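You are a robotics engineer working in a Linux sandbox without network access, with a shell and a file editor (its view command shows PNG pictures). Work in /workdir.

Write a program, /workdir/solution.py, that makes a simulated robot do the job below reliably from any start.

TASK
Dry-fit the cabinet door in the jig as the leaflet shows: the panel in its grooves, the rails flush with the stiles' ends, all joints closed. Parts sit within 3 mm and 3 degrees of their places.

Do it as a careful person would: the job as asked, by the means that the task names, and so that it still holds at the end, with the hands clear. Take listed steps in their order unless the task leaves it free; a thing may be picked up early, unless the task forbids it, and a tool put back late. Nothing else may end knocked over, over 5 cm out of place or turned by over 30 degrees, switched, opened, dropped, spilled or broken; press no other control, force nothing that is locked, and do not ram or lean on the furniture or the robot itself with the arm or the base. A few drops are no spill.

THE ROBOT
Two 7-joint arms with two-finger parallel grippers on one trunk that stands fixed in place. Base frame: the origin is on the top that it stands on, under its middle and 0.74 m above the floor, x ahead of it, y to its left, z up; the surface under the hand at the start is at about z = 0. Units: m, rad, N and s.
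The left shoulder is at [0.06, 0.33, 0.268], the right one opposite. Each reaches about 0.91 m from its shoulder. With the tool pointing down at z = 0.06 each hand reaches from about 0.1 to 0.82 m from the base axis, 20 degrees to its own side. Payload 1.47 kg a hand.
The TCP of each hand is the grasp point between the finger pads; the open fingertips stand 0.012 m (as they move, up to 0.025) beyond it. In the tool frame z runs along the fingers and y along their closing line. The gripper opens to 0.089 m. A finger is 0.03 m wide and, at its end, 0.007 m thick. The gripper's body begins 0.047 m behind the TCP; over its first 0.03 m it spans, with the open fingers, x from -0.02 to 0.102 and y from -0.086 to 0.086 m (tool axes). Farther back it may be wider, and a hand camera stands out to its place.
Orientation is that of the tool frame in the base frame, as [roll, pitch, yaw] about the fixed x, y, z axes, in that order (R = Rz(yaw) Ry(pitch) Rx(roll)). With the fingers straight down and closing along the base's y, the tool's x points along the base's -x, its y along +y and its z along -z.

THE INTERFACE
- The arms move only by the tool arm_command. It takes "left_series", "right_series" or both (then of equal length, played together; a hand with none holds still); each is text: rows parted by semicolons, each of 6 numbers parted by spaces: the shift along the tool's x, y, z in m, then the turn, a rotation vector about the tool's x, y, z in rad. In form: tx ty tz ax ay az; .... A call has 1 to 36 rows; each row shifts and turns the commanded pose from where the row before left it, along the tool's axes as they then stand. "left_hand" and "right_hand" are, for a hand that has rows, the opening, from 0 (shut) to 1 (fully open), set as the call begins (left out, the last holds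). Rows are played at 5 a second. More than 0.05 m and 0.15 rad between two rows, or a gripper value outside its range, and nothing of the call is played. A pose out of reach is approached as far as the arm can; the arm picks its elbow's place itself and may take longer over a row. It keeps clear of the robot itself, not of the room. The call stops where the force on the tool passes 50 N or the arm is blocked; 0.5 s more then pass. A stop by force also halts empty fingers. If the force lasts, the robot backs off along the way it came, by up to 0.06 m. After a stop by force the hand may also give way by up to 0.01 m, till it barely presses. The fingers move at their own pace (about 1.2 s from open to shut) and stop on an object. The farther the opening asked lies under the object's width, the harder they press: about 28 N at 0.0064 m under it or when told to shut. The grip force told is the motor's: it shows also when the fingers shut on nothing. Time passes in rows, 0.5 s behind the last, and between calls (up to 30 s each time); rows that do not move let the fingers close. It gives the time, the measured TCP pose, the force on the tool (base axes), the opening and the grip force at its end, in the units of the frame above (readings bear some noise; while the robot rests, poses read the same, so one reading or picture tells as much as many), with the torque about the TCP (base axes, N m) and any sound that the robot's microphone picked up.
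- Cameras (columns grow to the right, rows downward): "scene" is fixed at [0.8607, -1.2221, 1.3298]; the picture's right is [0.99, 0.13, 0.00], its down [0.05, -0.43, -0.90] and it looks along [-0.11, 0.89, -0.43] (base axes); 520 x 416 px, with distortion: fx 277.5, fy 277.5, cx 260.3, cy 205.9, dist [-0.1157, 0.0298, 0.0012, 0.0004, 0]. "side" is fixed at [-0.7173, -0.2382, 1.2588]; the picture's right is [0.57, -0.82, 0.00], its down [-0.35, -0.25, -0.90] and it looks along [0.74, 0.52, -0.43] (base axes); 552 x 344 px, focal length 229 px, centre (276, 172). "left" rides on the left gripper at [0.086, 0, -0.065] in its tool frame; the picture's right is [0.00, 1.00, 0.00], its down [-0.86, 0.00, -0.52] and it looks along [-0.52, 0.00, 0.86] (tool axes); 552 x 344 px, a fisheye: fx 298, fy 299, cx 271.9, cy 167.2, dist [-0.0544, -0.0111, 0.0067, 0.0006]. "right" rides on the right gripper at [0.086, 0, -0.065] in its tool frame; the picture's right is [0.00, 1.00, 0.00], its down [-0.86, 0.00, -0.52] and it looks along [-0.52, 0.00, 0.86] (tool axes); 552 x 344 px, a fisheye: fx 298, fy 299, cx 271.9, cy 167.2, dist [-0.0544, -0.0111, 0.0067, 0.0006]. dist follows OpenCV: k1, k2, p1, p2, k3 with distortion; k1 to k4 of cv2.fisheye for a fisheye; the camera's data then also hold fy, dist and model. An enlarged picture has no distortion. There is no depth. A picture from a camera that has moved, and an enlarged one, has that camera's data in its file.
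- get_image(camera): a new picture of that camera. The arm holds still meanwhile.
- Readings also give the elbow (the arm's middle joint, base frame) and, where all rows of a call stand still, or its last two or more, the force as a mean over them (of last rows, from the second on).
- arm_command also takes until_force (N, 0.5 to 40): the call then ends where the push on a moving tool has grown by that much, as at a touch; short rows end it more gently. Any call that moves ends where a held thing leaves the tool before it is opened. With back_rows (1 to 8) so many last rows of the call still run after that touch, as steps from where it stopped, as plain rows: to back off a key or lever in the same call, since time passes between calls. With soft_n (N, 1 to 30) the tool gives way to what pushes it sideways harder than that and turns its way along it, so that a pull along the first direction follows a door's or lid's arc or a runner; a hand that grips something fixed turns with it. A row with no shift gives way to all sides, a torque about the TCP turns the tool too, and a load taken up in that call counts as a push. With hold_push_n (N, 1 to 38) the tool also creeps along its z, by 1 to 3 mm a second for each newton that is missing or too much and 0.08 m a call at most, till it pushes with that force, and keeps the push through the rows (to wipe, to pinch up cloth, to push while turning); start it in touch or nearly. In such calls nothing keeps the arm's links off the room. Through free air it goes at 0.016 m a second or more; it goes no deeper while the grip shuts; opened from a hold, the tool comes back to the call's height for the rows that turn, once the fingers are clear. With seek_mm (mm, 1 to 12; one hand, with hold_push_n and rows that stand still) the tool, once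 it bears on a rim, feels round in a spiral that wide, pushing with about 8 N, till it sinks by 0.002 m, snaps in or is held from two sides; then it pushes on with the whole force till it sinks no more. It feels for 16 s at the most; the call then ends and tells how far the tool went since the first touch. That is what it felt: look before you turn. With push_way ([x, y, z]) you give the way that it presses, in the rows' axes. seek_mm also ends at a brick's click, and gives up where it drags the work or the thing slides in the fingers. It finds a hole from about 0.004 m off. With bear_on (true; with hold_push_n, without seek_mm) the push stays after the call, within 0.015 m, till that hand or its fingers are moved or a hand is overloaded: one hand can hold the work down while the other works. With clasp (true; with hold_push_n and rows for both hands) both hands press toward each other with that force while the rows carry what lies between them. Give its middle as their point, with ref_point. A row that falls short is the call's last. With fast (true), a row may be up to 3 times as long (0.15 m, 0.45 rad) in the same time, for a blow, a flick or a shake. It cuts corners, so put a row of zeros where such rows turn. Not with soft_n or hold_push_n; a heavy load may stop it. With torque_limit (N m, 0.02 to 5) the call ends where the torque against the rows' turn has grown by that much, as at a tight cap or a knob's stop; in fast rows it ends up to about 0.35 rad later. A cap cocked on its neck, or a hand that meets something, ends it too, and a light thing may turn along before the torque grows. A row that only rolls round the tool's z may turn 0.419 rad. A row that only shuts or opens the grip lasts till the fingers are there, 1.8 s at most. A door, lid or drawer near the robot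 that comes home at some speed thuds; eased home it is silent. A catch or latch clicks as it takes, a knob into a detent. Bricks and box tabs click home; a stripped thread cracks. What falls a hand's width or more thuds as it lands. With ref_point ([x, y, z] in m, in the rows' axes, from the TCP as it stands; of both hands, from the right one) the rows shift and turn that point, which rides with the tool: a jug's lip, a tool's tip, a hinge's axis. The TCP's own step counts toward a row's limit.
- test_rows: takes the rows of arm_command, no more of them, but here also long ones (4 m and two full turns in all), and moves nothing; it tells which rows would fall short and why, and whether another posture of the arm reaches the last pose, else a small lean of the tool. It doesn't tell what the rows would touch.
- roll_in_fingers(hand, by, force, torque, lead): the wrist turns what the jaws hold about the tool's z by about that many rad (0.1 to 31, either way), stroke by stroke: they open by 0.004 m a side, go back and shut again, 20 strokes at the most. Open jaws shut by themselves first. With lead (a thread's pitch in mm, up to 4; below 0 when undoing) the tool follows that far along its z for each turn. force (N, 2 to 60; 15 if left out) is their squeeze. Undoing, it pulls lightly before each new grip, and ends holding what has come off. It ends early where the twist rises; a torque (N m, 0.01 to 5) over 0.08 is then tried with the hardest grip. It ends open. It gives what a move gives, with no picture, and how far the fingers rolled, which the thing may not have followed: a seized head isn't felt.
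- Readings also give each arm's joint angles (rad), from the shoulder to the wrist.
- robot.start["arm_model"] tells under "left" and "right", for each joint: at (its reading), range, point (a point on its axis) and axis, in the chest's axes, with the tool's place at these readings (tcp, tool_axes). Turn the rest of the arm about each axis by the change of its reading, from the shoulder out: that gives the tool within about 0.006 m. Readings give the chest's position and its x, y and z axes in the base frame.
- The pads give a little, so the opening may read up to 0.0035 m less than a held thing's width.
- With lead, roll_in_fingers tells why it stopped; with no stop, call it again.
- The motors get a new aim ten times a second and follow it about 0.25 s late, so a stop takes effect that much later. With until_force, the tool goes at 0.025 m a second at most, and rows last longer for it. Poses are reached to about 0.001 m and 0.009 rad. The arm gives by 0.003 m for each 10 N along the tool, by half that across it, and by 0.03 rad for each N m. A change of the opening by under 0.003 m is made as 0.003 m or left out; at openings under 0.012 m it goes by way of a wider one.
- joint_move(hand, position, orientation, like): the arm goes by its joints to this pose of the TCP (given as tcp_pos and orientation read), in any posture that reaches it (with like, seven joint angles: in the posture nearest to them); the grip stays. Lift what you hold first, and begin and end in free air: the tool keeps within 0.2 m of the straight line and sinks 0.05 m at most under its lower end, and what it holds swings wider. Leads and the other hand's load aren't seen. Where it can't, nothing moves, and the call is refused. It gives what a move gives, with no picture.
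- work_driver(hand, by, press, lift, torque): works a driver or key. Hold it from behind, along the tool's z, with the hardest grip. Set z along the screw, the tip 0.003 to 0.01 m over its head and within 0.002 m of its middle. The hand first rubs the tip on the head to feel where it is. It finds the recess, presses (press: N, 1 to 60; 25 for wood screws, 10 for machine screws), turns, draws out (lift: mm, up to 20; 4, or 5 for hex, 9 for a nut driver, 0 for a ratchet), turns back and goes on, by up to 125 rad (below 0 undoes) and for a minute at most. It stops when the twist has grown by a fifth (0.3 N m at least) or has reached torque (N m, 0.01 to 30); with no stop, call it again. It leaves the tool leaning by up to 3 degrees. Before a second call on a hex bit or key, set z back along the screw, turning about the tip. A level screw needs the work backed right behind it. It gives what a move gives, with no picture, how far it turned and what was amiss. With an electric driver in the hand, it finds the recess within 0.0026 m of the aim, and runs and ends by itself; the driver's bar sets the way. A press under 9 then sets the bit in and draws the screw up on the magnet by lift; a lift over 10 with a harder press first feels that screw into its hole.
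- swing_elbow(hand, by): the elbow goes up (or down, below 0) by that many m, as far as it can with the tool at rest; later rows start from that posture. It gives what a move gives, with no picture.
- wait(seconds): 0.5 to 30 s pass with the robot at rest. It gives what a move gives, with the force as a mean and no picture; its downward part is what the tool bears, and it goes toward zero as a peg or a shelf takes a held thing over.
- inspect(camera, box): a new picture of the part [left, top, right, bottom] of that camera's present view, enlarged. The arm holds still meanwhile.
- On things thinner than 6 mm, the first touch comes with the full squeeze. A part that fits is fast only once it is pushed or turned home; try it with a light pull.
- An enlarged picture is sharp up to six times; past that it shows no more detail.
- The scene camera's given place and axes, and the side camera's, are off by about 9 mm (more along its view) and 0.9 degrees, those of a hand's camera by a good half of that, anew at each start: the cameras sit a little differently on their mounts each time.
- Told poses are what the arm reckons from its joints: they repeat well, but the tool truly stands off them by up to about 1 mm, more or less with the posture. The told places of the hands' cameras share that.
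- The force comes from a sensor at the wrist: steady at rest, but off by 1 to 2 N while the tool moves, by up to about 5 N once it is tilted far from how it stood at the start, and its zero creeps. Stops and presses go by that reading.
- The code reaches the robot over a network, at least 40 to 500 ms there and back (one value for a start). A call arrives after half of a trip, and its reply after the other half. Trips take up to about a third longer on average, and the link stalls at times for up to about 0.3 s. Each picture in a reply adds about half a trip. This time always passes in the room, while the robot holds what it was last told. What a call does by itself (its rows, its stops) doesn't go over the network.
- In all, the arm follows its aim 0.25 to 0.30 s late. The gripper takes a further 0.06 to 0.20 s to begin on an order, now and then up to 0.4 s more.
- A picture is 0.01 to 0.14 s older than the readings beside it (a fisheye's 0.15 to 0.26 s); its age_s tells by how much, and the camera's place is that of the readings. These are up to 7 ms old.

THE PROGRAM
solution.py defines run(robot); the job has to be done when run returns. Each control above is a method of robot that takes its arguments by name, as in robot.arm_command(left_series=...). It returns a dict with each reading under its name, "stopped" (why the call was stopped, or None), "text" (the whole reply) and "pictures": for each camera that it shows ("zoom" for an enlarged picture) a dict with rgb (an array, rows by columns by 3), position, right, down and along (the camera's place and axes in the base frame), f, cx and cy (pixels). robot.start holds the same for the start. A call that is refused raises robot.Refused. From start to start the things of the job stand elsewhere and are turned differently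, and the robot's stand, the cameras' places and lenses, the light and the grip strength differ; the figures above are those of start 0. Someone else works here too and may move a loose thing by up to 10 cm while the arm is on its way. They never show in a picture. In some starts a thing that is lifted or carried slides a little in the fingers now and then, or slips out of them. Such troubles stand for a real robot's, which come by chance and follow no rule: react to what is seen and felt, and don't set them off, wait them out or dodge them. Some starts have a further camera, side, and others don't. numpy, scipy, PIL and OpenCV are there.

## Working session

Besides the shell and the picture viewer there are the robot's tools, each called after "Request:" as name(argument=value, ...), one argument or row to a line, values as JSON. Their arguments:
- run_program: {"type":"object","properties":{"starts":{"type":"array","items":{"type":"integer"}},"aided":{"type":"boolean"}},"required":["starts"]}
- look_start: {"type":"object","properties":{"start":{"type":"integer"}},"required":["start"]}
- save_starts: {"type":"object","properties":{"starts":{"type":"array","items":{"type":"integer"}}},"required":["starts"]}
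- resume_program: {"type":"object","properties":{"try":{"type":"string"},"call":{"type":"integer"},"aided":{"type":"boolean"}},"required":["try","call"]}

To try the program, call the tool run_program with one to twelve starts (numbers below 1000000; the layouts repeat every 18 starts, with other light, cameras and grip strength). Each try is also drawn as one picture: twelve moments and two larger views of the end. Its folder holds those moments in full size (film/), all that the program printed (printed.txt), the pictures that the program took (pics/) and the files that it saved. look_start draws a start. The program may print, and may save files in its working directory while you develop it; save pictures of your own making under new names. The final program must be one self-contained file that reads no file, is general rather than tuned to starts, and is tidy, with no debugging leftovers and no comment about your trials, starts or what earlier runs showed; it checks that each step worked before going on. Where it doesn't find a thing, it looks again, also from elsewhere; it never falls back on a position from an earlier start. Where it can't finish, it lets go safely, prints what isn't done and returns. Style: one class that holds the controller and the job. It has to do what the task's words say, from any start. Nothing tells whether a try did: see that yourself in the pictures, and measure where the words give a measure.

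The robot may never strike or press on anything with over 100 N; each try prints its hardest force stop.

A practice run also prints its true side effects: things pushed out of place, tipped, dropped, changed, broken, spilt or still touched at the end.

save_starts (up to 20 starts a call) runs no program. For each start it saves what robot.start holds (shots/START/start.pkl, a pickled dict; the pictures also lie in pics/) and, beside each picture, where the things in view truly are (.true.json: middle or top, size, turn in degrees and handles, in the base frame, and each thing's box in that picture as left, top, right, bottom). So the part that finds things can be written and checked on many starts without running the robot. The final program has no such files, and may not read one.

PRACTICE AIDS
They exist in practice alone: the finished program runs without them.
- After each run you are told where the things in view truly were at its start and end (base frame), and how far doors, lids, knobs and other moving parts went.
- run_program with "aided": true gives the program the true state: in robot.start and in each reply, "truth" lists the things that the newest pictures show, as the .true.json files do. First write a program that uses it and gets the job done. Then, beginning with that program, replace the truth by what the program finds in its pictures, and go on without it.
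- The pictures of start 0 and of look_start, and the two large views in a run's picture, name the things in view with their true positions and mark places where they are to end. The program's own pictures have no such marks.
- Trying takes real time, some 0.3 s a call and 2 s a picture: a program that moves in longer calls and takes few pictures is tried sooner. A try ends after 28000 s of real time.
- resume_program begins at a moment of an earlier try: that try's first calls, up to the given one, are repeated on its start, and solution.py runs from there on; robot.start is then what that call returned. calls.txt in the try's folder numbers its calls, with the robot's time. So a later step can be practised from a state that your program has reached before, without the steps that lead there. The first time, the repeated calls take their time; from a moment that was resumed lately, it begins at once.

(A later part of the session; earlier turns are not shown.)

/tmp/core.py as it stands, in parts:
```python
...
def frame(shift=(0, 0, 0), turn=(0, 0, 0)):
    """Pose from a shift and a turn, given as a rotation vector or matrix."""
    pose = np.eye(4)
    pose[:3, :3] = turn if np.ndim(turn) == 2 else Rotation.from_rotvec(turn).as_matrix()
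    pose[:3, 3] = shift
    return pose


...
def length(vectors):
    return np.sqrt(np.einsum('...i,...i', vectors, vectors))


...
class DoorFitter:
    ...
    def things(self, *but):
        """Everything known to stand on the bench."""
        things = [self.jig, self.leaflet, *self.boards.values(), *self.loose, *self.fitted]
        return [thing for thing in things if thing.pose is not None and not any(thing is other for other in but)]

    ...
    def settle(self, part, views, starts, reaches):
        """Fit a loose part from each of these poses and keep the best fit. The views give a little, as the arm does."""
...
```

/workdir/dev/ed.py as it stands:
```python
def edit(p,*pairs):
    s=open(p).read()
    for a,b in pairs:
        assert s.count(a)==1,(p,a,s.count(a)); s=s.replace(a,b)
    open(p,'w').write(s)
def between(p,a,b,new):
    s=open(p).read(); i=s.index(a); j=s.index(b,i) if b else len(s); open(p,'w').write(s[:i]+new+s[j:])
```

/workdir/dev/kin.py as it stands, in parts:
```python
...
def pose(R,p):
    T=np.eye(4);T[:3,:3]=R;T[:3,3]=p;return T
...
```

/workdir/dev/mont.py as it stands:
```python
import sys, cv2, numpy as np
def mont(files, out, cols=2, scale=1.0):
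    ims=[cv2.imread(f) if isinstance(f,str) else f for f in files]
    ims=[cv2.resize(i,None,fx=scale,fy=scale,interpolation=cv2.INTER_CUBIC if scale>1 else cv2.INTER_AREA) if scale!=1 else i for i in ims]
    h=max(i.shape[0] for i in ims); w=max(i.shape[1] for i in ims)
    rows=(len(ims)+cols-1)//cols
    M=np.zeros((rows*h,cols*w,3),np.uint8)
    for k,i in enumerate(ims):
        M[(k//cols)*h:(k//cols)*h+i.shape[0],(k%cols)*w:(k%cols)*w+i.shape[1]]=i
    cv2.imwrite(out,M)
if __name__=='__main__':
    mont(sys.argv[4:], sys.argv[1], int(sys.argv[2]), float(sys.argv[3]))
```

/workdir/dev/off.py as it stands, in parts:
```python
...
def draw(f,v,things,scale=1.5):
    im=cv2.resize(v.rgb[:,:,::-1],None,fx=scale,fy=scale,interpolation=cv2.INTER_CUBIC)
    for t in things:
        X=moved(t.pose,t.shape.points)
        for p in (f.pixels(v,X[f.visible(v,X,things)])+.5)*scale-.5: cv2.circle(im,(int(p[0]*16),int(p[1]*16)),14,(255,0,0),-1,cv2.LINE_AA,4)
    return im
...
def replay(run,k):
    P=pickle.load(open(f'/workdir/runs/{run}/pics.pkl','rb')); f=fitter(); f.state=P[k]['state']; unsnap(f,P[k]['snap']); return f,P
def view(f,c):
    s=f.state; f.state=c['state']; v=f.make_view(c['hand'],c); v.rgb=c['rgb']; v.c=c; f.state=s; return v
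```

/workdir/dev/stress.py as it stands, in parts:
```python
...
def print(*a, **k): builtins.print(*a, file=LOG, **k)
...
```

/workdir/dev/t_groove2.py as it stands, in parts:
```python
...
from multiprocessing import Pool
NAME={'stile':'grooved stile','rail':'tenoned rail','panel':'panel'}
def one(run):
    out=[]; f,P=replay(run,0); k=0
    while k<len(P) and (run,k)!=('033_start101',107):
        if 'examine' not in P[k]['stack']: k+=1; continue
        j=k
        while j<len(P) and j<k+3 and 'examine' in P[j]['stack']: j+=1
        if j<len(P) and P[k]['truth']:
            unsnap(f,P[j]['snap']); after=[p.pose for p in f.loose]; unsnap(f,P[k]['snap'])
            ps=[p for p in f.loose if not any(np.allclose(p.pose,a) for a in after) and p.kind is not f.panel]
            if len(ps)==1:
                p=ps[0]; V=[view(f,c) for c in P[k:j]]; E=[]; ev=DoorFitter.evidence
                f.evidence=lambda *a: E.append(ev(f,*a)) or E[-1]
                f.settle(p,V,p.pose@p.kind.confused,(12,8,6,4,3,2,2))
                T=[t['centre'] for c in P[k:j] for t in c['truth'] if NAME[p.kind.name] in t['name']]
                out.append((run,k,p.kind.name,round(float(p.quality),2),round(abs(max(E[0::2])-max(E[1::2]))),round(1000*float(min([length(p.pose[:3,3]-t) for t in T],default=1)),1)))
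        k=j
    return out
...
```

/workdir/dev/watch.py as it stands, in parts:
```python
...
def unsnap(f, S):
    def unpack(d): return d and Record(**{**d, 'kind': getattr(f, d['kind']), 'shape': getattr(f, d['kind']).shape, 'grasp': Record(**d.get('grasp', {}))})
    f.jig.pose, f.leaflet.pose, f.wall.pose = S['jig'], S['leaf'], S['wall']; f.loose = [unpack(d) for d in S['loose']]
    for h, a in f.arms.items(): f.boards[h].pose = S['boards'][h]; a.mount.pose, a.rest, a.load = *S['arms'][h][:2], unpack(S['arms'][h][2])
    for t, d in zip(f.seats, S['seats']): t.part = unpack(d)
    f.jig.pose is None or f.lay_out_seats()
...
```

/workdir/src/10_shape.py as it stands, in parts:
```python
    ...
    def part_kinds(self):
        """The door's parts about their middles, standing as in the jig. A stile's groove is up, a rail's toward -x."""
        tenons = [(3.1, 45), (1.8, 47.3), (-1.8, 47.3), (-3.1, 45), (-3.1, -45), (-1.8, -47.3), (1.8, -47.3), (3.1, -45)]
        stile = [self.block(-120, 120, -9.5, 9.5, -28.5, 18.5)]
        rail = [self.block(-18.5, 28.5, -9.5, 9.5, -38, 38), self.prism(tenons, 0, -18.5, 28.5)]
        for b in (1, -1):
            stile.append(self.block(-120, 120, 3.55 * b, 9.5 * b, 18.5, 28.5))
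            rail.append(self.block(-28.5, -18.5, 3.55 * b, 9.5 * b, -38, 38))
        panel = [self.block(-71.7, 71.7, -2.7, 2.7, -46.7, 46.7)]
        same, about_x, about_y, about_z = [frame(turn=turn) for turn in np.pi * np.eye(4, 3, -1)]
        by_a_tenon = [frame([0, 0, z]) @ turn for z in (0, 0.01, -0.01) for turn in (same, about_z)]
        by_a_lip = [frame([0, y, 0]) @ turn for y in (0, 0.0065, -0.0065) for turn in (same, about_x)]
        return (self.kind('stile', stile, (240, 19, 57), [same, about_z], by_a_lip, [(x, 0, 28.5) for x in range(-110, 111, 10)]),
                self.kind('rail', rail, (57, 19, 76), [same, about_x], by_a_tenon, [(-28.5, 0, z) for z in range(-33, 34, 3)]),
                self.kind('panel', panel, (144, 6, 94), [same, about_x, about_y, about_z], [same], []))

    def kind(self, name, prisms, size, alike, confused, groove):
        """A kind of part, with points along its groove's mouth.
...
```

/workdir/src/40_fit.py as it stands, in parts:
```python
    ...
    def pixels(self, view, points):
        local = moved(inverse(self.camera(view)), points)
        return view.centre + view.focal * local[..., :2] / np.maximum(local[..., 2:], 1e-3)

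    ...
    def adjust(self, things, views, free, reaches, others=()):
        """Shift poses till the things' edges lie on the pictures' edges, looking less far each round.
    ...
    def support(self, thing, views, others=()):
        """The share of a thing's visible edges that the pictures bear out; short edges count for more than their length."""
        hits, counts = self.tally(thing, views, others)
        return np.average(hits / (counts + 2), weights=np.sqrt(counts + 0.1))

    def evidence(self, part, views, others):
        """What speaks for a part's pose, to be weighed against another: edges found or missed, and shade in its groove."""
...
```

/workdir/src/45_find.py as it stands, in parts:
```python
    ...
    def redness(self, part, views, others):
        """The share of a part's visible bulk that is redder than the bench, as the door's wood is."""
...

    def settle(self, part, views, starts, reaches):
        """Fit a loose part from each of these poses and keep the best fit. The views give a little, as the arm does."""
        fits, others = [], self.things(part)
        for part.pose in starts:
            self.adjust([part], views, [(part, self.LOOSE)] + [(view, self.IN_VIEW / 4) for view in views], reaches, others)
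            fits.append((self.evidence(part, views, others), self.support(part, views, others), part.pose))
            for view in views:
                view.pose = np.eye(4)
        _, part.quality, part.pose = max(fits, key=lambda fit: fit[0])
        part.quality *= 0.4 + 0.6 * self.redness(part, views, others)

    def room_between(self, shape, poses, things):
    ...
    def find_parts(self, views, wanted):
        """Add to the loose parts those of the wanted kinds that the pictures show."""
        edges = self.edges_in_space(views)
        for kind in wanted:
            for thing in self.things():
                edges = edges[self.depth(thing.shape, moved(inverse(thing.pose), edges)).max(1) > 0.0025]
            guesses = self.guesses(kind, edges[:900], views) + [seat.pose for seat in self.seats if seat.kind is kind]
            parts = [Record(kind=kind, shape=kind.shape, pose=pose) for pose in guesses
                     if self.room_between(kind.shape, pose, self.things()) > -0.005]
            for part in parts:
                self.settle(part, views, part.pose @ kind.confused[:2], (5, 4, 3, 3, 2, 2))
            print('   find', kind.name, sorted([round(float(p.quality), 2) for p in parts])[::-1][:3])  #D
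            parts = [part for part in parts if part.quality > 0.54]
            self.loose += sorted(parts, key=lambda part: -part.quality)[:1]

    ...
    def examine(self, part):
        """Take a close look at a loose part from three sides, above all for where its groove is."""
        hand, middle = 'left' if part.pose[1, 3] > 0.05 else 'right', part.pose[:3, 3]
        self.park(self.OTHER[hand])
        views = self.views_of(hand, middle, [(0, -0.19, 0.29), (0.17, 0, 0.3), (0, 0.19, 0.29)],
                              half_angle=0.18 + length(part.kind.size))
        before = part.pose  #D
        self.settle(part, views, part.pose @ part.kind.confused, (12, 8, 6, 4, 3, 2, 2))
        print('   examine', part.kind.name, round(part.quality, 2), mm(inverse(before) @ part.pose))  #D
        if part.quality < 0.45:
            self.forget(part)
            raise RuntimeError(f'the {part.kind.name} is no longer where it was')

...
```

```bash
cd /workdir && cat src/70_job.py && cat > dev/t_g3.py <<'E'
from off import *
NAME={'stile':'grooved stile','rail':'tenoned rail','panel':'panel'}
ims=[]
for run,k in (('039_start204',25),('033_start107',25),('032_start2',35)):
    f,P=replay(run,k); j=k
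    while j<len(P) and j<k+3 and 'examine' in P[j]['stack']: j+=1
    unsnap(f,P[j]['snap']); after=[p.pose for p in f.loose]; unsnap(f,P[k]['snap'])
    p=[p for p in f.loose if not any(np.allclose(p.pose,a) for a in after)][0]
    V=[view(f,c) for c in P[k:j]]; p0=p.pose
    T=[t for c in P[k:j] for t in c['truth'] if NAME[p.kind.name] in t['name']]
    t=min(T,key=lambda t:length(p0[:3,3]-t['centre'])); print(run,k,t)
    print('start',p0[:3,3],p0[:3,2]); print('old', [ (a[:3,3],a[:3,2]) for a in after if length(a[:3,3]-p0[:3,3])<.02])
    for s in p0@p.kind.confused:
        f.settle(p,V,[s],(12,8,6,4,3,2,2)); print(p.pose[:3,3],p.pose[:3,2],round(p.quality,2),round(f.evidence(p,V,f.things(p))))
    f.settle(p,V,p0@p.kind.confused,(12,8,6,4,3,2,2))
    for v in V:
        n=f'/tmp/g{len(ims)}.png'; cv2.imwrite(n,draw(f,v,[p],1.2)); ims.append(n)
os.system('python3 dev/mont.py /tmp/m.png 3 0.9 '+' '.join(ims))
E
dev/py dev/t_g3.py
```

```text
    # ------------------------------------------------------------------ getting ready

    def park(self, hand):
        """Take a hand up and out to its own side."""
        arm = self.arms[hand]
        if arm.rest is None or self.gaps(hand, arm.rest).min() < 0.03 or not self.allowed(hand, arm.rest[None])[0]:
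            places = self.places([0.47, 0.55, 0.63], [1.5 * arm.foot[1]], np.arange(-3, 3, 0.6))
            options = [self.posture_for(hand, place @ frame([0, 0, 0.29], self.DOWN)) for place in places]
            options = [(cost + abs(posture[6]), posture) for posture, cost in options if posture is not None]
            if not options:
                raise RuntimeError(f'the {hand} arm has no room to wait')
            arm.rest = min(options, key=lambda option: option[0])[1]
        if length(arm.rest - self.joints(hand)) > 0.2:
            self.travel(hand, arm.rest)

    def calibrate(self, hand, guess=None):
        """See the jig from all round, which also shows how the camera sits on its mount. Returns the jig's pose."""
        mount, jig, fits = self.arms[hand].mount, Record(shape=self.jig.shape), []
        side, middle = 1 if hand == 'left' else -1, (0.49, 0.03) if guess is None else guess[:2, 3]
        views = self.views_of(hand, [*middle, 0.03], upright=True, offsets=[
            (-0.14, 0, 0.39), (0.01, -0.12 * side, 0.37), (0.17, 0.03 * side, 0.36), (0.01, 0.23 * side, 0.35)])
        guess = self.find_steel_plate(views) if guess is None else guess
        for shift, first in itertools.product((0, 0.02, -0.02), (0, 5)):
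            jig.pose, mount.pose = guess @ frame([shift, 0, 0]), np.eye(4)
            self.adjust([jig], views, [(jig, self.ON_BENCH), (mount, self.ON_MOUNT)],
                        (20, 16, 16, 12, 12, 8, 8, 8, 6, 6, 4, 4, 3, 2, 2)[first:])
            fits.append((self.support(jig, views, self.fitted), jig.pose, mount.pose))
        quality, pose, mount.pose = max(fits, key=lambda fit: fit[0])
        print('calibrate', hand, round(quality, 2), motion(pose)[[0, 1, 5]])  #D
        if quality < 0.55:
            raise RuntimeError(f'the {hand} camera does not show the jig')
        self.bench_views = views
        return pose

    def find_jig(self):
        self.jig.pose = self.calibrate('right')

    def find_leaflet(self):
        views = self.views_of('right', [0.19, 0, 0.14], [(0.33, -0.35, 0.33), (0.45, -0.1, 0.33)])
        places = self.places(np.arange(0.12, 0.27, 0.006), np.arange(-0.13, 0.13, 0.008), np.arange(1.25, 1.9, 0.03))
        self.find(self.leaflet, views, places, [self.jig])
        self.bench_views = self.bench_views[:4] + views

    def find_wall(self):
        views = self.views_of('right', [0, 0.38, 0.47], [(0.42, -0.36, 0.19), (0.3, -0.5, 0.15)])
        views += self.views_of('right', [0.58, -0.42, 0], [(-0.1, 0.1, 0.45)], half_angle=0.57)
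        places = self.places(np.arange(-0.08, 0.08, 0.008), np.arange(0.38, 0.68, 0.008), np.arange(-0.1, 0.1, 0.012))
        self.find(self.wall, self.bench_views + views, places, [self.jig, self.leaflet])

    def find(self, thing, views, places, others):
        seen = Record(shape=thing.shape, pose=None)
        quality = self.search(seen, views, places, self.ON_BENCH, others)
        print('find', thing.name, round(quality, 2), motion(seen.pose)[[0, 1, 5]])  #D
        if quality < 0.4:
            raise RuntimeError(f'the pictures do not show the {thing.name}')
        thing.pose = seen.pose

    def slide_leaflet(self, goal):
        """Take the leaflet by its top edge and carry it just over the bench to another place."""
        def way_to(tool):
            return [frame([0.03, 0, 0.09]) @ tool, frame([-0.006, 0, 0.04]) @ tool, tool]

        start, options = self.leaflet.pose, []
        self.leaflet.pose = min(start, goal, key=lambda pose: pose[1, 3])
        for along, lean, roll in itertools.product((0, 0.03, -0.03), (0, 0.3, -0.3), (0, np.pi)):
            grasp = self.SHEET @ frame([along, 0.001, 0.287], [0, np.pi + lean, 0]) @ frame(turn=[0, 0, roll])
            posture, cost = self.posture_for('right', *way_to(start @ grasp), *way_to(goal @ grasp)[::-1])
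            options.append((cost + 30 * abs(along), posture, grasp))
        self.leaflet.pose, (cost, posture, grasp) = start, min(options, key=lambda option: option[0])
        if cost == np.inf:
            raise RuntimeError('the right hand cannot move the leaflet')
        self.travel('right', posture)
        self.grip('right', 0.06)
        if not self.feel('right', way_to(start @ grasp)):
            self.grip('right', 0)
            up = frame([0, 0, 0.004])
            self.feel('right', [up @ start @ grasp, up @ goal @ grasp, goal @ grasp], force=10)
            self.grip('right', 0.06)
        self.leaflet.pose = self.tool('right') @ inverse(grasp)
        self.play('right', way_to(self.tool('right'))[::-1], 0.015)
        self.grip('right', 0.089)
        self.persist(self.find_leaflet)

    def bring_leaflet(self, goal):
        for tolerance in (0.004, 0.01, 0.015, 0.03):
            if length(moved(self.leaflet.pose - goal, self.leaflet.shape.corners)).max() < tolerance:
                return self.park('right')
            if tolerance < 0.03:
                self.slide_leaflet(goal)
        raise RuntimeError('the leaflet does not come along')

    # Postures that sketch the left arm's way: round the stud, between the rod's tip and the mast, up, and forward.
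    WAY_OUT = np.array([[0.15, -0.95, -1.1, 1.55, -0.75, 1.75, 1.6], [-0.25, -0.82, -0.8, 1.3, -0.9, 1.8, 1.1],
                        [-0.8, -1.05, -0.2, 1.65, -1.1, 2.05, 0.8], [-0.85, -1.2, 0, 1.7, -0.2, 2.15, 0.85],
                        [-0.9, -1.15, 0.2, 1.78, -0.05, 1.5, 0.85], [-1.45, -1.3, 0.5, 1.72, -0.25, 1.4, 0.8],
                        [-1.78, -1.1, 0.8, 1.6, -0.25, 1.2, 0.5], [-1.75, -0.3, 0.9, 1.48, -0.05, 1.1, 0.25],
                        [-1.2, 0.45, 1.3, 1.48, 0.2, 1.15, 0.1], [-0.6, 0.75, 0.95, 1.35, 0.45, 1.35, 0],
                        [0.2, 0.55, 0.1, 1.2, 0.1, 1.45, 0]])

    def way_out(self):
        """Join the sketched way where that is easiest, and fit it to the room as measured."""
        now = self.joints('left')
        room = [self.gaps('left', self.spaced([now, posture], 0.1)).min() for posture in self.WAY_OUT]
        rest = self.WAY_OUT[np.argmax(np.minimum(room, 0) + 1e-4 * np.arange(len(room))):]
        return self.ease('left', np.vstack([self.explore('left', now, rest[0]), rest[1:]]), 80)

    def place_aside(self):
        """The nearest place for the leaflet that is clear of the left arm's way out, the right arm's foot and the jig."""
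        def cost(move):
            foot = self.box([-0.21, -0.097, 0], [0.21, 0.097, 0.01], home @ move)
            lacks = [0.006 - (self.distance(self.sheet(home @ move), middles[:, 0]) - radii[0]).min(),
                     0.077 - self.distance(foot, self.arms['right'].foot),
                     0.008 - self.distance(foot, moved(self.jig.pose, self.jig.shape.corners)).min()]
            return 100 * np.maximum(lacks, 0).sum() + np.abs(motion(move)) @ [1, 3, 0, 0, 0, 1]

        home, self.leaflet.pose = self.leaflet.pose, self.leaflet.pose @ frame([-0.1, 0, 0])
        middles, radii = self.body('left', self.way_out())
        self.leaflet.pose = home
        return home @ min(self.places(-np.arange(0, 0.14, 0.01), -np.arange(0, 0.04, 0.01), (0, 0.04, 0.08, 0.12)), key=cost)

    def free_left_arm(self):
        """Bring the left elbow out from behind the rod. Its shoulder sweeps wide, so the leaflet may have to make way."""
        self.persist(self.find_wall)
        if self.joints('left')[1] < 0.05:
            self.park('right')
            self.bring_leaflet(self.place_aside())
            self.follow('left', self.way_out())

    def get_ready(self):
        self.persist(self.find_jig)
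        self.persist(self.find_leaflet)
        home = self.leaflet.pose
        self.persist(self.free_left_arm)
        aside, self.leaflet.pose = self.leaflet.pose, home
        self.park('left')
        self.leaflet.pose = aside
        self.bring_leaflet(home)
        self.persist(self.calibrate, 'left', self.jig.pose)
039_start204 25 {'name': 'grooved stile', 'centre': [0.511, -0.151, 0.029], 'size': [0.24, 0.019, 0.057], 'yaw': 175.0, 'tilt': 0, 'foot_top_z': [0.0, 0.057]}
start [ 0.5109 -0.1518  0.0389] [-0.0001 -0.0263  0.9997]
old [(array([ 0.5118, -0.1503,  0.0364]), array([0.0015, 0.0031, 1.    ]))]
[ 0.5118 -0.1503  0.0364] [0.0015 0.0031 1.    ] 0.64 212
[ 0.5118 -0.1504  0.0368] [-0.0008 -0.0023 -1.    ] 0.57 102
[ 0.5073 -0.1569  0.0364] [0.0037 0.0266 0.9996] 0.55 163
[ 0.5072 -0.157   0.0364] [-0.0031 -0.0234 -0.9997] 0.51 79
[ 0.5152 -0.145   0.0361] [0.0022 0.0235 0.9997] 0.56 147
[ 0.5137 -0.1464  0.0361] [-0.0062 -0.0735 -0.9973] 0.43 -44
033_start107 25 {'name': 'grooved stile', 'centre': [0.442, -0.203, 0.037], 'size': [0.24, 0.019, 0.057], 'yaw': -30.0, 'tilt': 8, 'foot_top_z': [0.0, 0.074]}
start [ 0.442  -0.204   0.0308] [-0.0149  0.0966  0.9952]
old [(array([ 0.4421, -0.2055,  0.0317]), array([0.0097, 0.1404, 0.9901]))]
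[ 0.4421 -0.2055  0.0317] [0.0097 0.1404 0.9901] 0.73 258
[ 0.4425 -0.2052  0.032 ] [ 0.0018 -0.122  -0.9925] 0.7 144
[ 0.4408 -0.2088  0.0315] [-0.0476  0.0426  0.998 ] 0.53 -119
[ 0.4408 -0.2087  0.0307] [ 0.0412 -0.0539 -0.9977] 0.56 20
[ 0.4456 -0.2009  0.0312] [0.0144 0.1446 0.9894] 0.6 130
[ 0.446  -0.201   0.0314] [-0.0137 -0.1461 -0.9892] 0.59 74
032_start2 35 {'name': 'grooved stile', 'centre': [0.525, -0.198, 0.034], 'size': [0.24, 0.019, 0.057], 'yaw': -40.0, 'tilt': 8, 'foot_top_z': [0.0, 0.068]}
start [ 0.5238 -0.1973  0.0279] [0.0094 0.0653 0.9978]
old [(array([ 0.5242, -0.1969,  0.0333]), array([-0.04  , -0.104 , -0.9938]))]
[ 0.5237 -0.1973  0.0288] [0.0162 0.0773 0.9969] 0.67 34
[ 0.5242 -0.1969  0.0333] [-0.04   -0.104  -0.9938] 0.7 231
[ 0.5173 -0.2008  0.0294] [0.0262 0.0879 0.9958] 0.56 -273
[ 0.5187 -0.2006  0.0256] [-0.0464 -0.1149 -0.9923] 0.54 64
[ 0.529  -0.1953  0.028 ] [0.0511 0.1151 0.992 ] 0.61 -55
[ 0.53   -0.1951  0.0258] [-0.0486 -0.1123 -0.9925] 0.58 131
```

View /tmp/m.png

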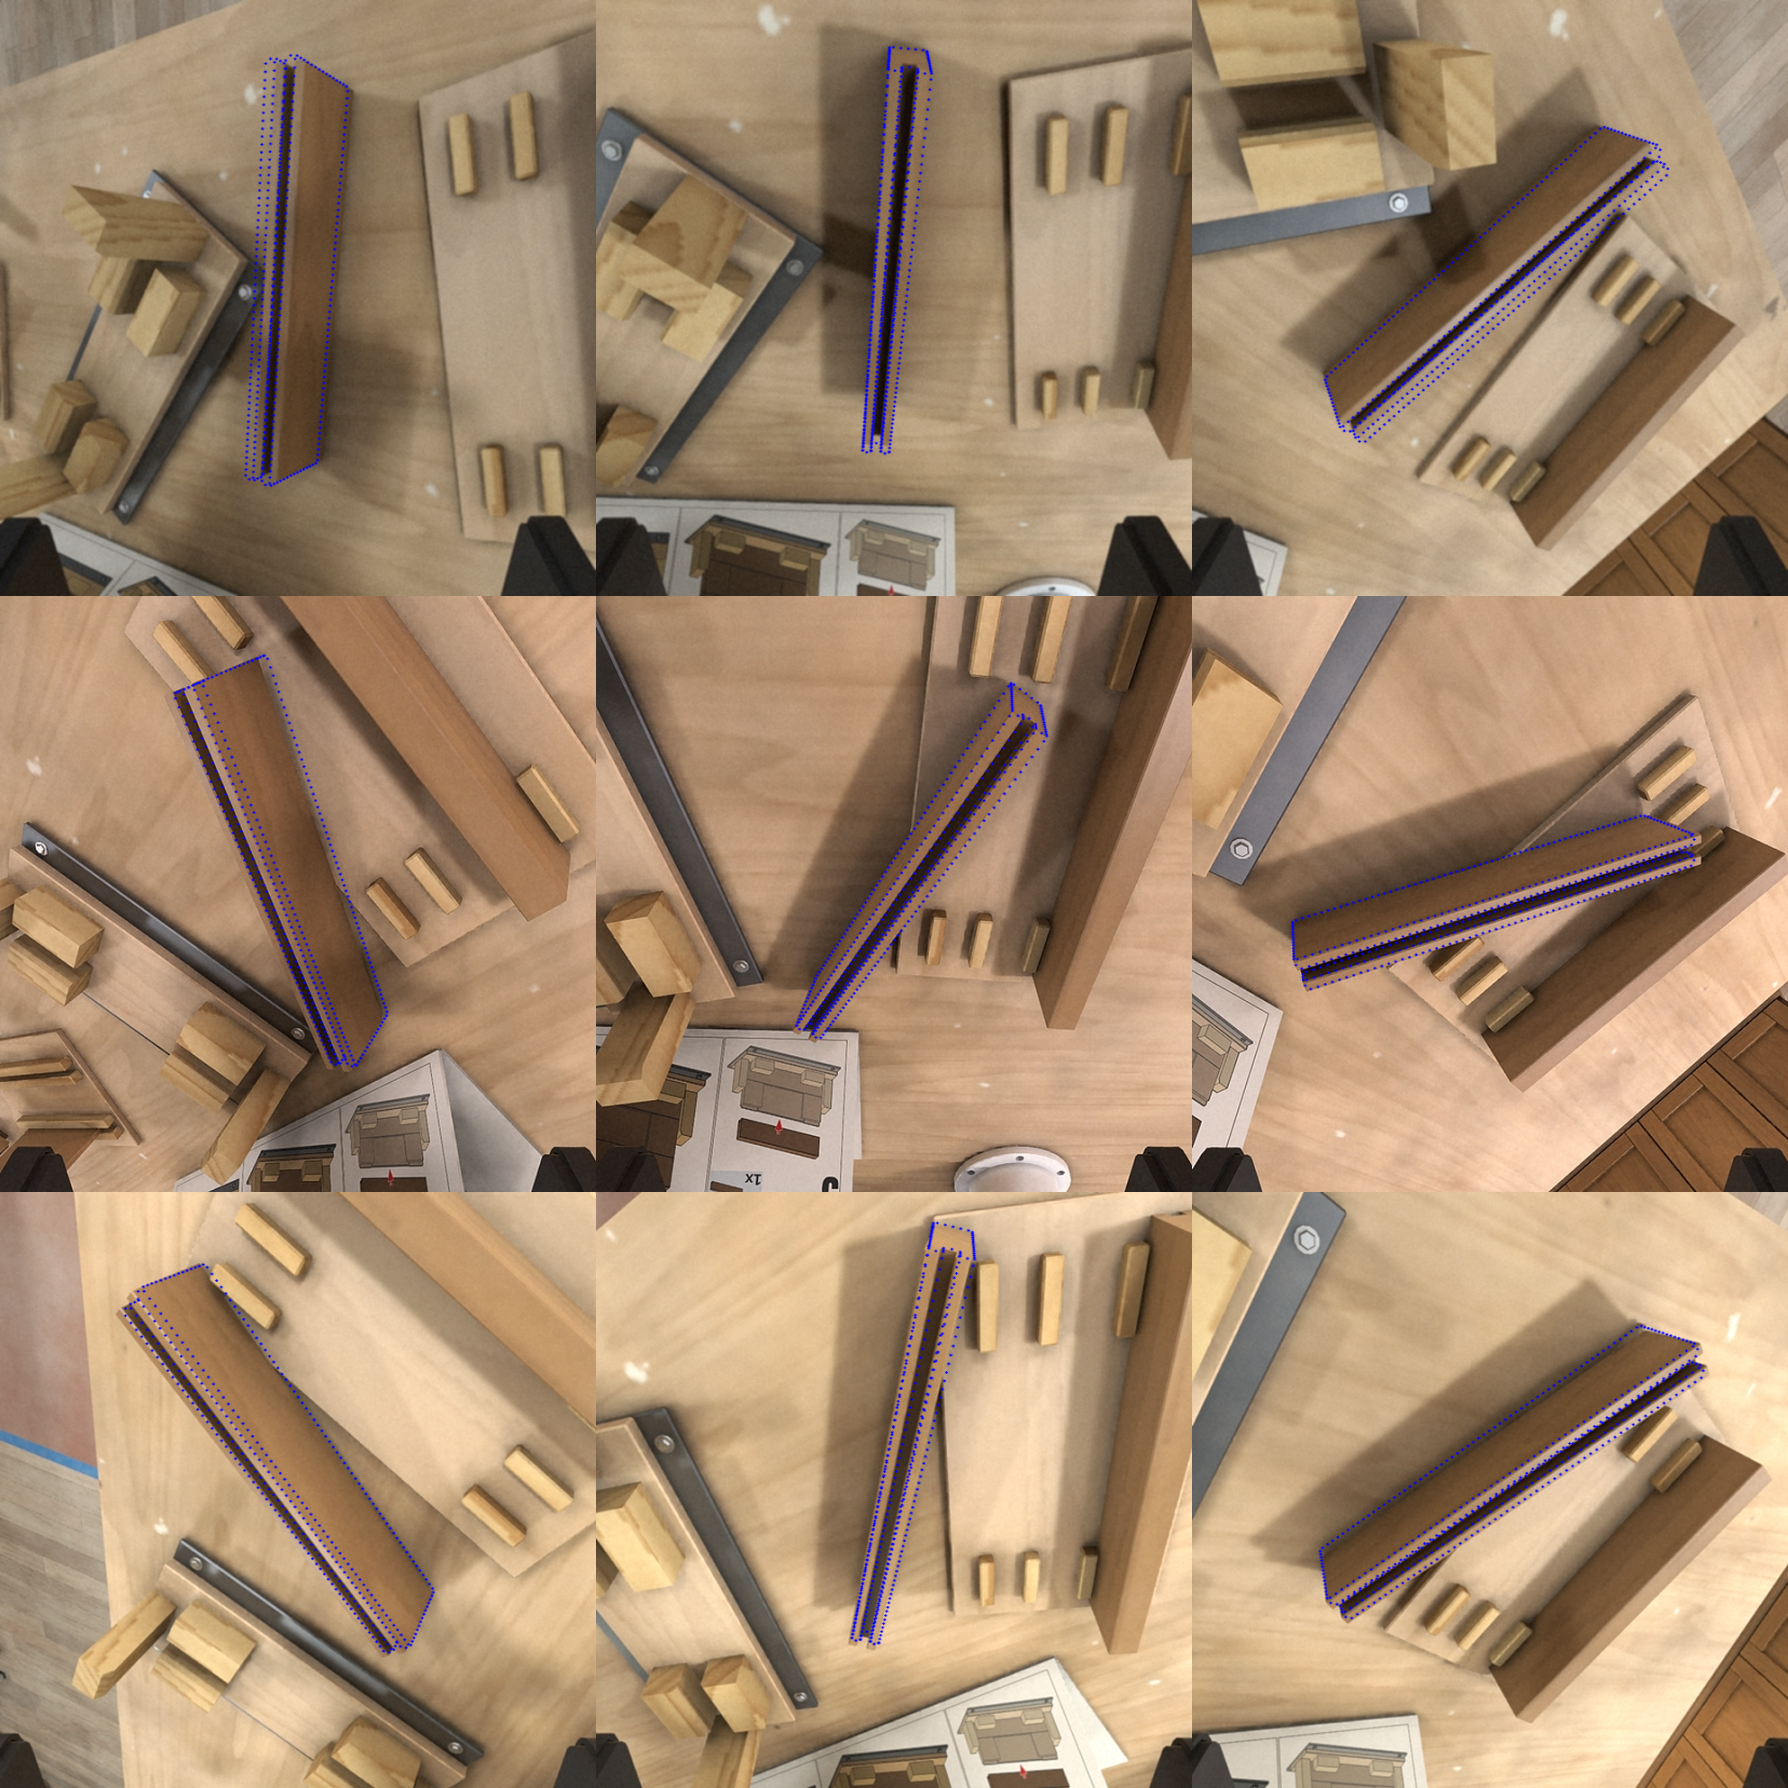

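```bash
cd /workdir && python3 - <<'E'
import sys; sys.path.insert(0,'dev')
from ed import edit
edit('src/10_shape.py',("by_a_lip = [frame([0, y, 0]) @ turn for y in (0, 0.0065, -0.0065) for turn in (same, about_x)]",
"by_a_lip = [frame([0, 0.0065 * y, 0.007 * z]) @ turn for y, z in ((0, 0), (0, 1), (0, -1), (1, 0), (-1, 0))\n                    for turn in (same, about_x)]"))
E
dev/py dev/t_g3.py
```

```text
039_start204 25 {'name': 'grooved stile', 'centre': [0.511, -0.151, 0.029], 'size': [0.24, 0.019, 0.057], 'yaw': 175.0, 'tilt': 0, 'foot_top_z': [0.0, 0.057]}
start [ 0.5109 -0.1518  0.0389] [-0.0001 -0.0263  0.9997]
old [(array([ 0.5118, -0.1503,  0.0364]), array([0.0015, 0.0031, 1.    ]))]
[ 0.5118 -0.1503  0.0364] [0.0015 0.0031 1.    ] 0.64 212
[ 0.5118 -0.1504  0.0368] [-0.0008 -0.0023 -1.    ] 0.57 102
[ 0.5119 -0.1504  0.0448] [0.0005 0.003  1.    ] 0.52 61
[ 0.5118 -0.1504  0.0449] [-0.0018 -0.002  -1.    ] 0.53 66
[ 0.5119 -0.151   0.0295] [ 0.0002 -0.0027  1.    ] 0.65 317
[ 0.5117 -0.1503  0.0274] [-0.0009  0.0008 -1.    ] 0.8 258
[ 0.5073 -0.1569  0.0364] [0.0037 0.0266 0.9996] 0.55 163
[ 0.5072 -0.157   0.0364] [-0.0031 -0.0234 -0.9997] 0.51 79
[ 0.5152 -0.145   0.0361] [0.0022 0.0235 0.9997] 0.56 147
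[ 0.5137 -0.1464  0.0361] [-0.0062 -0.0735 -0.9973] 0.43 -44
033_start107 25 {'name': 'grooved stile', 'centre': [0.442, -0.203, 0.037], 'size': [0.24, 0.019, 0.057], 'yaw': -30.0, 'tilt': 8, 'foot_top_z': [0.0, 0.074]}
start [ 0.442  -0.204   0.0308] [-0.0149  0.0966  0.9952]
old [(array([ 0.4421, -0.2055,  0.0317]), array([0.0097, 0.1404, 0.9901]))]
[ 0.4421 -0.2055  0.0317] [0.0097 0.1404 0.9901] 0.73 258
[ 0.4425 -0.2052  0.032 ] [ 0.0018 -0.122  -0.9925] 0.7 144
[ 0.4433 -0.2039  0.0364] [0.0126 0.1456 0.9893] 0.82 689
[ 0.4432 -0.2039  0.037 ] [-0.0088 -0.14   -0.9901] 0.8 288
[ 0.4419 -0.2065  0.0238] [0.004  0.1314 0.9913] 0.61 26
[ 0.4422 -0.2064  0.0234] [-0.0002 -0.1292 -0.9916] 0.64 0
[ 0.4408 -0.2088  0.0315] [-0.0476  0.0426  0.998 ] 0.53 -119
[ 0.4408 -0.2087  0.0307] [ 0.0412 -0.0539 -0.9977] 0.56 20
[ 0.4456 -0.2009  0.0312] [0.0144 0.1446 0.9894] 0.6 130
[ 0.446  -0.201   0.0314] [-0.0137 -0.1461 -0.9892] 0.59 74
032_start2 35 {'name': 'grooved stile', 'centre': [0.525, -0.198, 0.034], 'size': [0.24, 0.019, 0.057], 'yaw': -40.0, 'tilt': 8, 'foot_top_z': [0.0, 0.068]}
start [ 0.5238 -0.1973  0.0279] [0.0094 0.0653 0.9978]
old [(array([ 0.5242, -0.1969,  0.0333]), array([-0.04  , -0.104 , -0.9938]))]
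[ 0.5237 -0.1973  0.0288] [0.0162 0.0773 0.9969] 0.67 34
[ 0.5242 -0.1969  0.0333] [-0.04   -0.104  -0.9938] 0.7 231
[ 0.5242 -0.1969  0.0332] [0.04   0.1048 0.9937] 0.75 675
[ 0.5242 -0.1969  0.0334] [-0.04   -0.1039 -0.9938] 0.71 232
[ 0.5244 -0.1978  0.0201] [0.0112 0.0691 0.9975] 0.55 119
[ 0.524  -0.1978  0.0209] [-0.0098 -0.0728 -0.9973] 0.52 6
[ 0.5173 -0.2008  0.0294] [0.0262 0.0879 0.9958] 0.56 -273
[ 0.5187 -0.2006  0.0256] [-0.0464 -0.1149 -0.9923] 0.54 64
[ 0.529  -0.1953  0.028 ] [0.0511 0.1151 0.992 ] 0.61 -55
[ 0.53   -0.1951  0.0258] [-0.0486 -0.1123 -0.9925] 0.58 131
```

```bash
cd /workdir && python3 - <<'E'
import sys; sys.path.insert(0,'dev')
from ed import edit
edit('src/10_shape.py',("by_a_lip = [frame([0, 0.0065 * y, 0.007 * z]) @ turn for y, z in ((0, 0), (0, 1), (0, -1), (1, 0), (-1, 0))\n                    for turn in (same, about_x)]",
"by_a_lip = [frame([0, 0, z]) @ turn for z in (0, 0.007, -0.007) for turn in (same, about_x)]"))
edit('src/45_find.py',('''        fits, others = [], self.things(part)
        for part.pose in starts:
            self.adjust([part], views, [(part, self.LOOSE)] + [(view, self.IN_VIEW / 4) for view in views], reaches, others)
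            fits.append((self.evidence(part, views, others), self.support(part, views, others), part.pose))
            for view in views:
                view.pose = np.eye(4)
        _, part.quality, part.pose = max(fits, key=lambda fit: fit[0])
        part.quality *= 0.4 + 0.6 * self.redness(part, views, others)
''','''        def fit(start, reaches):
            part.pose = start
            self.adjust([part], views, [(part, self.LOOSE)] + [(view, self.IN_VIEW / 4) for view in views], reaches, others)
            found = Record(pose=part.pose, evidence=self.evidence(part, views, others), support=self.support(part, views, others))
            for view in views:
                view.pose = np.eye(4)
            return found

        others = self.things(part)
        fits = [fit(start, reaches) for start in starts]
        outline = max(fits, key=lambda found: found.support).pose
        fits += [fit(turned_over, (4, 3, 2, 2)) for turned_over in outline @ part.kind.confused[1:2]]
        best = max(fits, key=lambda found: found.evidence)
        part.pose = best.pose
        part.quality = best.support * (0.4 + 0.6 * self.redness(part, views, others))
'''))
edit('dev/t_groove2.py',("f.evidence=lambda *a: E.append(ev(f,*a)) or E[-1]","f.evidence=lambda *a: E.append((ev(f,*a),a[0].pose)) or E[-1][0]"),
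("round(abs(max(E[0::2])-max(E[1::2])))","round(max(e for e,_ in E)-max(e for e,q in E if np.trace(q[:3,:3].T@p.pose[:3,:3])<0))"),
("if len(ps)==1:","if len(ps)==1 and all(length(f.pixels(view(f,c),ps[0].pose[None,:3,3])[0]-276)<120 for c in P[k:j]):"))
E
time dev/py dev/t_groove2.py
```

```text
189
[('033_start106', 25, 'stile', 0.56, 42, 6.0), ('032_start2', 45, 'stile', 0.57, 28, 5.7), ('032_start2', 25, 'stile', 0.58, 7, 5.3), ('033_start104', 51, 'rail', 0.6, 181, 1.3), ('031_start9', 65, 'rail', 0.63, 109, 0.1), ('032_start14', 47, 'rail', 0.65, 176, 1.8), ('032_start12', 62, 'rail', 0.66, 246, 1.5), ('032_start3', 68, 'rail', 0.66, 99, 2.0)]
[('032_start2', 25, 'stile', 0.58, 7, 5.3), ('033_start110', 64, 'rail', 0.79, 15, 1.3), ('032_start2', 45, 'stile', 0.57, 28, 5.7), ('033_start106', 25, 'stile', 0.56, 42, 6.0), ('039_start200', 161, 'stile', 0.66, 56, 1.5), ('033_start111', 50, 'rail', 0.78, 58, 0.3), ('032_start17', 51, 'rail', 0.85, 67, 0.6), ('033_start107', 36, 'rail', 0.85, 69, 1.4)]
[('031_start9', 25, 'stile', 0.7, 201, 7.8), ('039_start207', 25, 'stile', 0.69, 186, 6.3), ('033_start106', 25, 'stile', 0.56, 42, 6.0), ('032_start2', 45, 'stile', 0.57, 28, 5.7), ('032_start2', 25, 'stile', 0.58, 7, 5.3), ('032_start3', 34, 'stile', 0.79, 402, 2.7), ('039_start207', 83, 'rail', 0.7, 148, 2.6), ('032_start7', 36, 'rail', 0.86, 157, 2.3)]
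real	0m57.210s
user	1m47.905s
sys	0m2.777s
```

```bash
cd /workdir && sed -i "s/for run,k in .*/for run,k in [(a.split(':')[0],int(a.split(':')[1])) for a in sys.argv[1:]]:/" dev/t_g3.py && sed -i "s/print(run,k,t)/print(run,k,t['centre'],t['tilt'])/; s/3 0.9 /3 0.7 /" dev/t_g3.py && dev/py dev/t_g3.py 031_start9:25 033_start106:25 032_start2:25
```

```text
031_start9 25 [0.551, -0.152, 0.035] 4
start [ 0.5476 -0.1494  0.0341] [-0.0208  0.0952  0.9952]
old [(array([ 0.5497, -0.1502,  0.0326]), array([ 0.0695, -0.1433, -0.9872]))]
[ 0.5497 -0.1503  0.0326] [ 0.0697 -0.1435 -0.9872] 0.64 161
[ 0.5497 -0.1502  0.0326] [ 0.0695 -0.1433 -0.9872] 0.65 160
[ 0.5496 -0.1496  0.0345] [ 0.0655 -0.167  -0.9838] 0.55 82
[ 0.5504 -0.1504  0.0398] [-0.0106  0.0824  0.9965] 0.65 240
[ 0.5496 -0.1503  0.0275] [0.0021 0.0706 0.9975] 0.7 362
[ 0.549  -0.1498  0.0253] [0.0063 0.0858 0.9963] 0.68 333
033_start106 25 [0.435, -0.13, 0.029] 0
start [ 0.4351 -0.1335  0.0283] [-0.0024 -0.1234  0.9924]
old [(array([ 0.4351, -0.1328,  0.0273]), array([-0.0045, -0.1311,  0.9914]))]
[ 0.435  -0.1326  0.0266] [ 0.0052  0.1302 -0.9915] 0.49 85
[ 0.435  -0.1326  0.0266] [ 0.0052  0.1302 -0.9915] 0.49 85
[ 0.4356 -0.1329  0.0357] [-0.0039 -0.1254  0.9921] 0.49 89
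[ 0.4356 -0.1329  0.0357] [-0.0039 -0.1255  0.9921] 0.48 89
[ 0.4352 -0.1312  0.0231] [-0.0041 -0.1283  0.9917] 0.56 -202
[ 0.4352 -0.1321  0.0207] [ 0.0007  0.1309 -0.9914] 0.48 10
032_start2 25 [0.525, -0.197, 0.034] 7
start [ 0.5211 -0.1993  0.0327] [ 0.0122 -0.0378 -0.9992]
old [(array([ 0.5214, -0.1988,  0.0333]), array([ 0.0098, -0.0462, -0.9989]))]
[ 0.5214 -0.1988  0.0333] [ 0.0098 -0.0462 -0.9989] 0.6 109
[ 0.5214 -0.1988  0.0333] [ 0.0098 -0.0462 -0.9989] 0.6 108
[ 0.5199 -0.2006  0.0268] [ 0.0151 -0.0386 -0.9991] 0.55 56
[ 0.5199 -0.2006  0.0268] [ 0.0153 -0.0387 -0.9991] 0.56 56
[ 0.5228 -0.1969  0.0388] [-0.0052  0.0502  0.9987] 0.58 130
[ 0.5228 -0.197   0.0388] [-0.0052  0.0501  0.9987] 0.58 130
```

View /tmp/m.png

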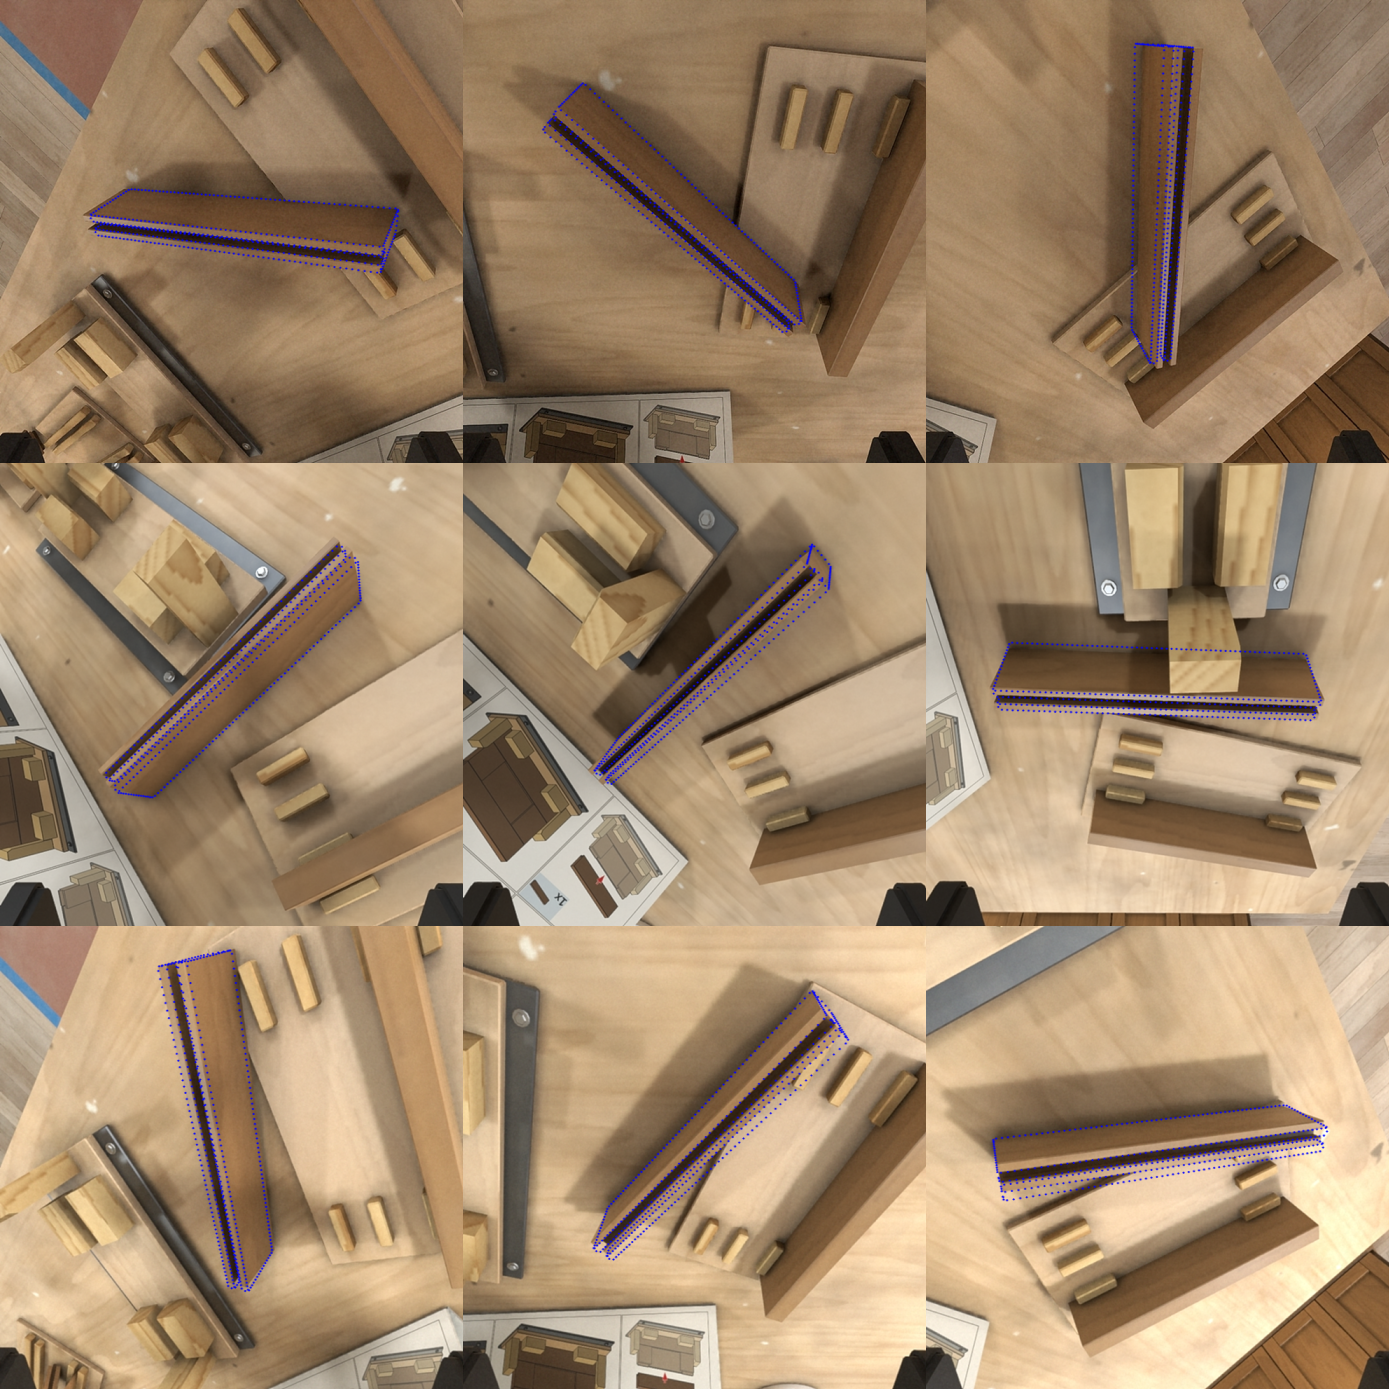

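```bash
cd /workdir && python3 - <<'E'
import sys; sys.path.insert(0,'dev')
from ed import edit
edit('src/45_find.py',('''    def settle(self, part, views, starts, reaches):
        """Fit a loose part from each of these poses and keep the best fit. The views give a little, as the arm does."""
        def fit(start, reaches):''','''    def settle(self, part, views, reaches, jolts):
        """Fit a loose part, then jolt the fit off edges that only look right. The views give a little, as the arm does."""
        def fit(start):'''),
('''        others = self.things(part)
        fits = [fit(start, reaches) for start in starts]
        outline = max(fits, key=lambda found: found.support).pose
        fits += [fit(turned_over, (4, 3, 2, 2)) for turned_over in outline @ part.kind.confused[1:2]]
''','''        others, confused = self.things(part), part.kind.confused
        fits, radii = [fit(start) for start in part.pose @ confused[:2]], length(part.kind.size * (1 - np.eye(3))) / 2
        for k, (shift, swing) in enumerate(self.random.normal(0, 0.003, (jolts, 2, 3))):
            best = max(fits, key=lambda found: found.evidence if k % 5 else found.support)
            fits.append(fit(best.pose @ confused[k % len(confused)] @ frame(shift, swing / radii)))
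'''),
("self.settle(part, views, part.pose @ kind.confused[:2], (5, 4, 3, 3, 2, 2))","self.settle(part, views, (5, 4, 3, 3, 2, 2), 0)"),
("self.settle(part, views, part.pose @ part.kind.confused, (12, 8, 6, 4, 3, 2, 2))","self.settle(part, views, (12, 8, 6, 4, 3, 2, 2), 42)"))
edit('dev/t_groove2.py',("f.settle(p,V,p.pose@p.kind.confused,(12,8,6,4,3,2,2))","f.settle(p,V,(12,8,6,4,3,2,2),42)"),(" and p.kind is not f.panel",""),("if np.trace(q[:3,:3].T@p.pose[:3,:3])<0))","if np.trace(q[:3,:3].T@p.pose[:3,:3])<0) if p.kind is not f.panel else 999)"))
E
time dev/py dev/t_groove2.py
```

```text
294
[('039_start208', 105, 'panel', 0.27, 999, 833.8), ('039_start208', 144, 'panel', 0.3, 999, 869.0), ('039_start208', 153, 'panel', 0.36, 999, 861.5), ('039_start203', 176, 'panel', 0.42, 999, 361.3), ('039_start208', 122, 'panel', 0.56, 999, 868.4), ('039_start208', 133, 'panel', 0.57, 999, 886.7), ('039_start208', 162, 'panel', 0.57, 999, 872.1), ('033_start104', 51, 'rail', 0.6, 181, 1.3)]
[('033_start110', 64, 'rail', 0.79, 19, 1.4), ('033_start111', 50, 'rail', 0.78, 59, 0.3), ('032_start17', 51, 'rail', 0.85, 69, 0.6), ('033_start107', 36, 'rail', 0.85, 69, 1.4), ('032_start0', 59, 'rail', 0.75, 70, 1.1), ('033_start111', 58, 'rail', 0.79, 80, 0.8), ('032_start0', 51, 'rail', 0.83, 81, 1.1), ('033_start108', 36, 'rail', 0.83, 82, 1.5)]
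[('039_start208', 133, 'panel', 0.57, 999, 886.7), ('039_start208', 162, 'panel', 0.57, 999, 872.1), ('039_start208', 144, 'panel', 0.3, 999, 869.0), ('039_start208', 122, 'panel', 0.56, 999, 868.4), ('039_start208', 153, 'panel', 0.36, 999, 861.5), ('039_start208', 105, 'panel', 0.27, 999, 833.8), ('039_start203', 176, 'panel', 0.42, 999, 361.3), ('031_start16', 42, 'stile', 0.71, 164, 7.7)]
real	5m15.724s
user	10m12.342s
sys	0m3.187s
```

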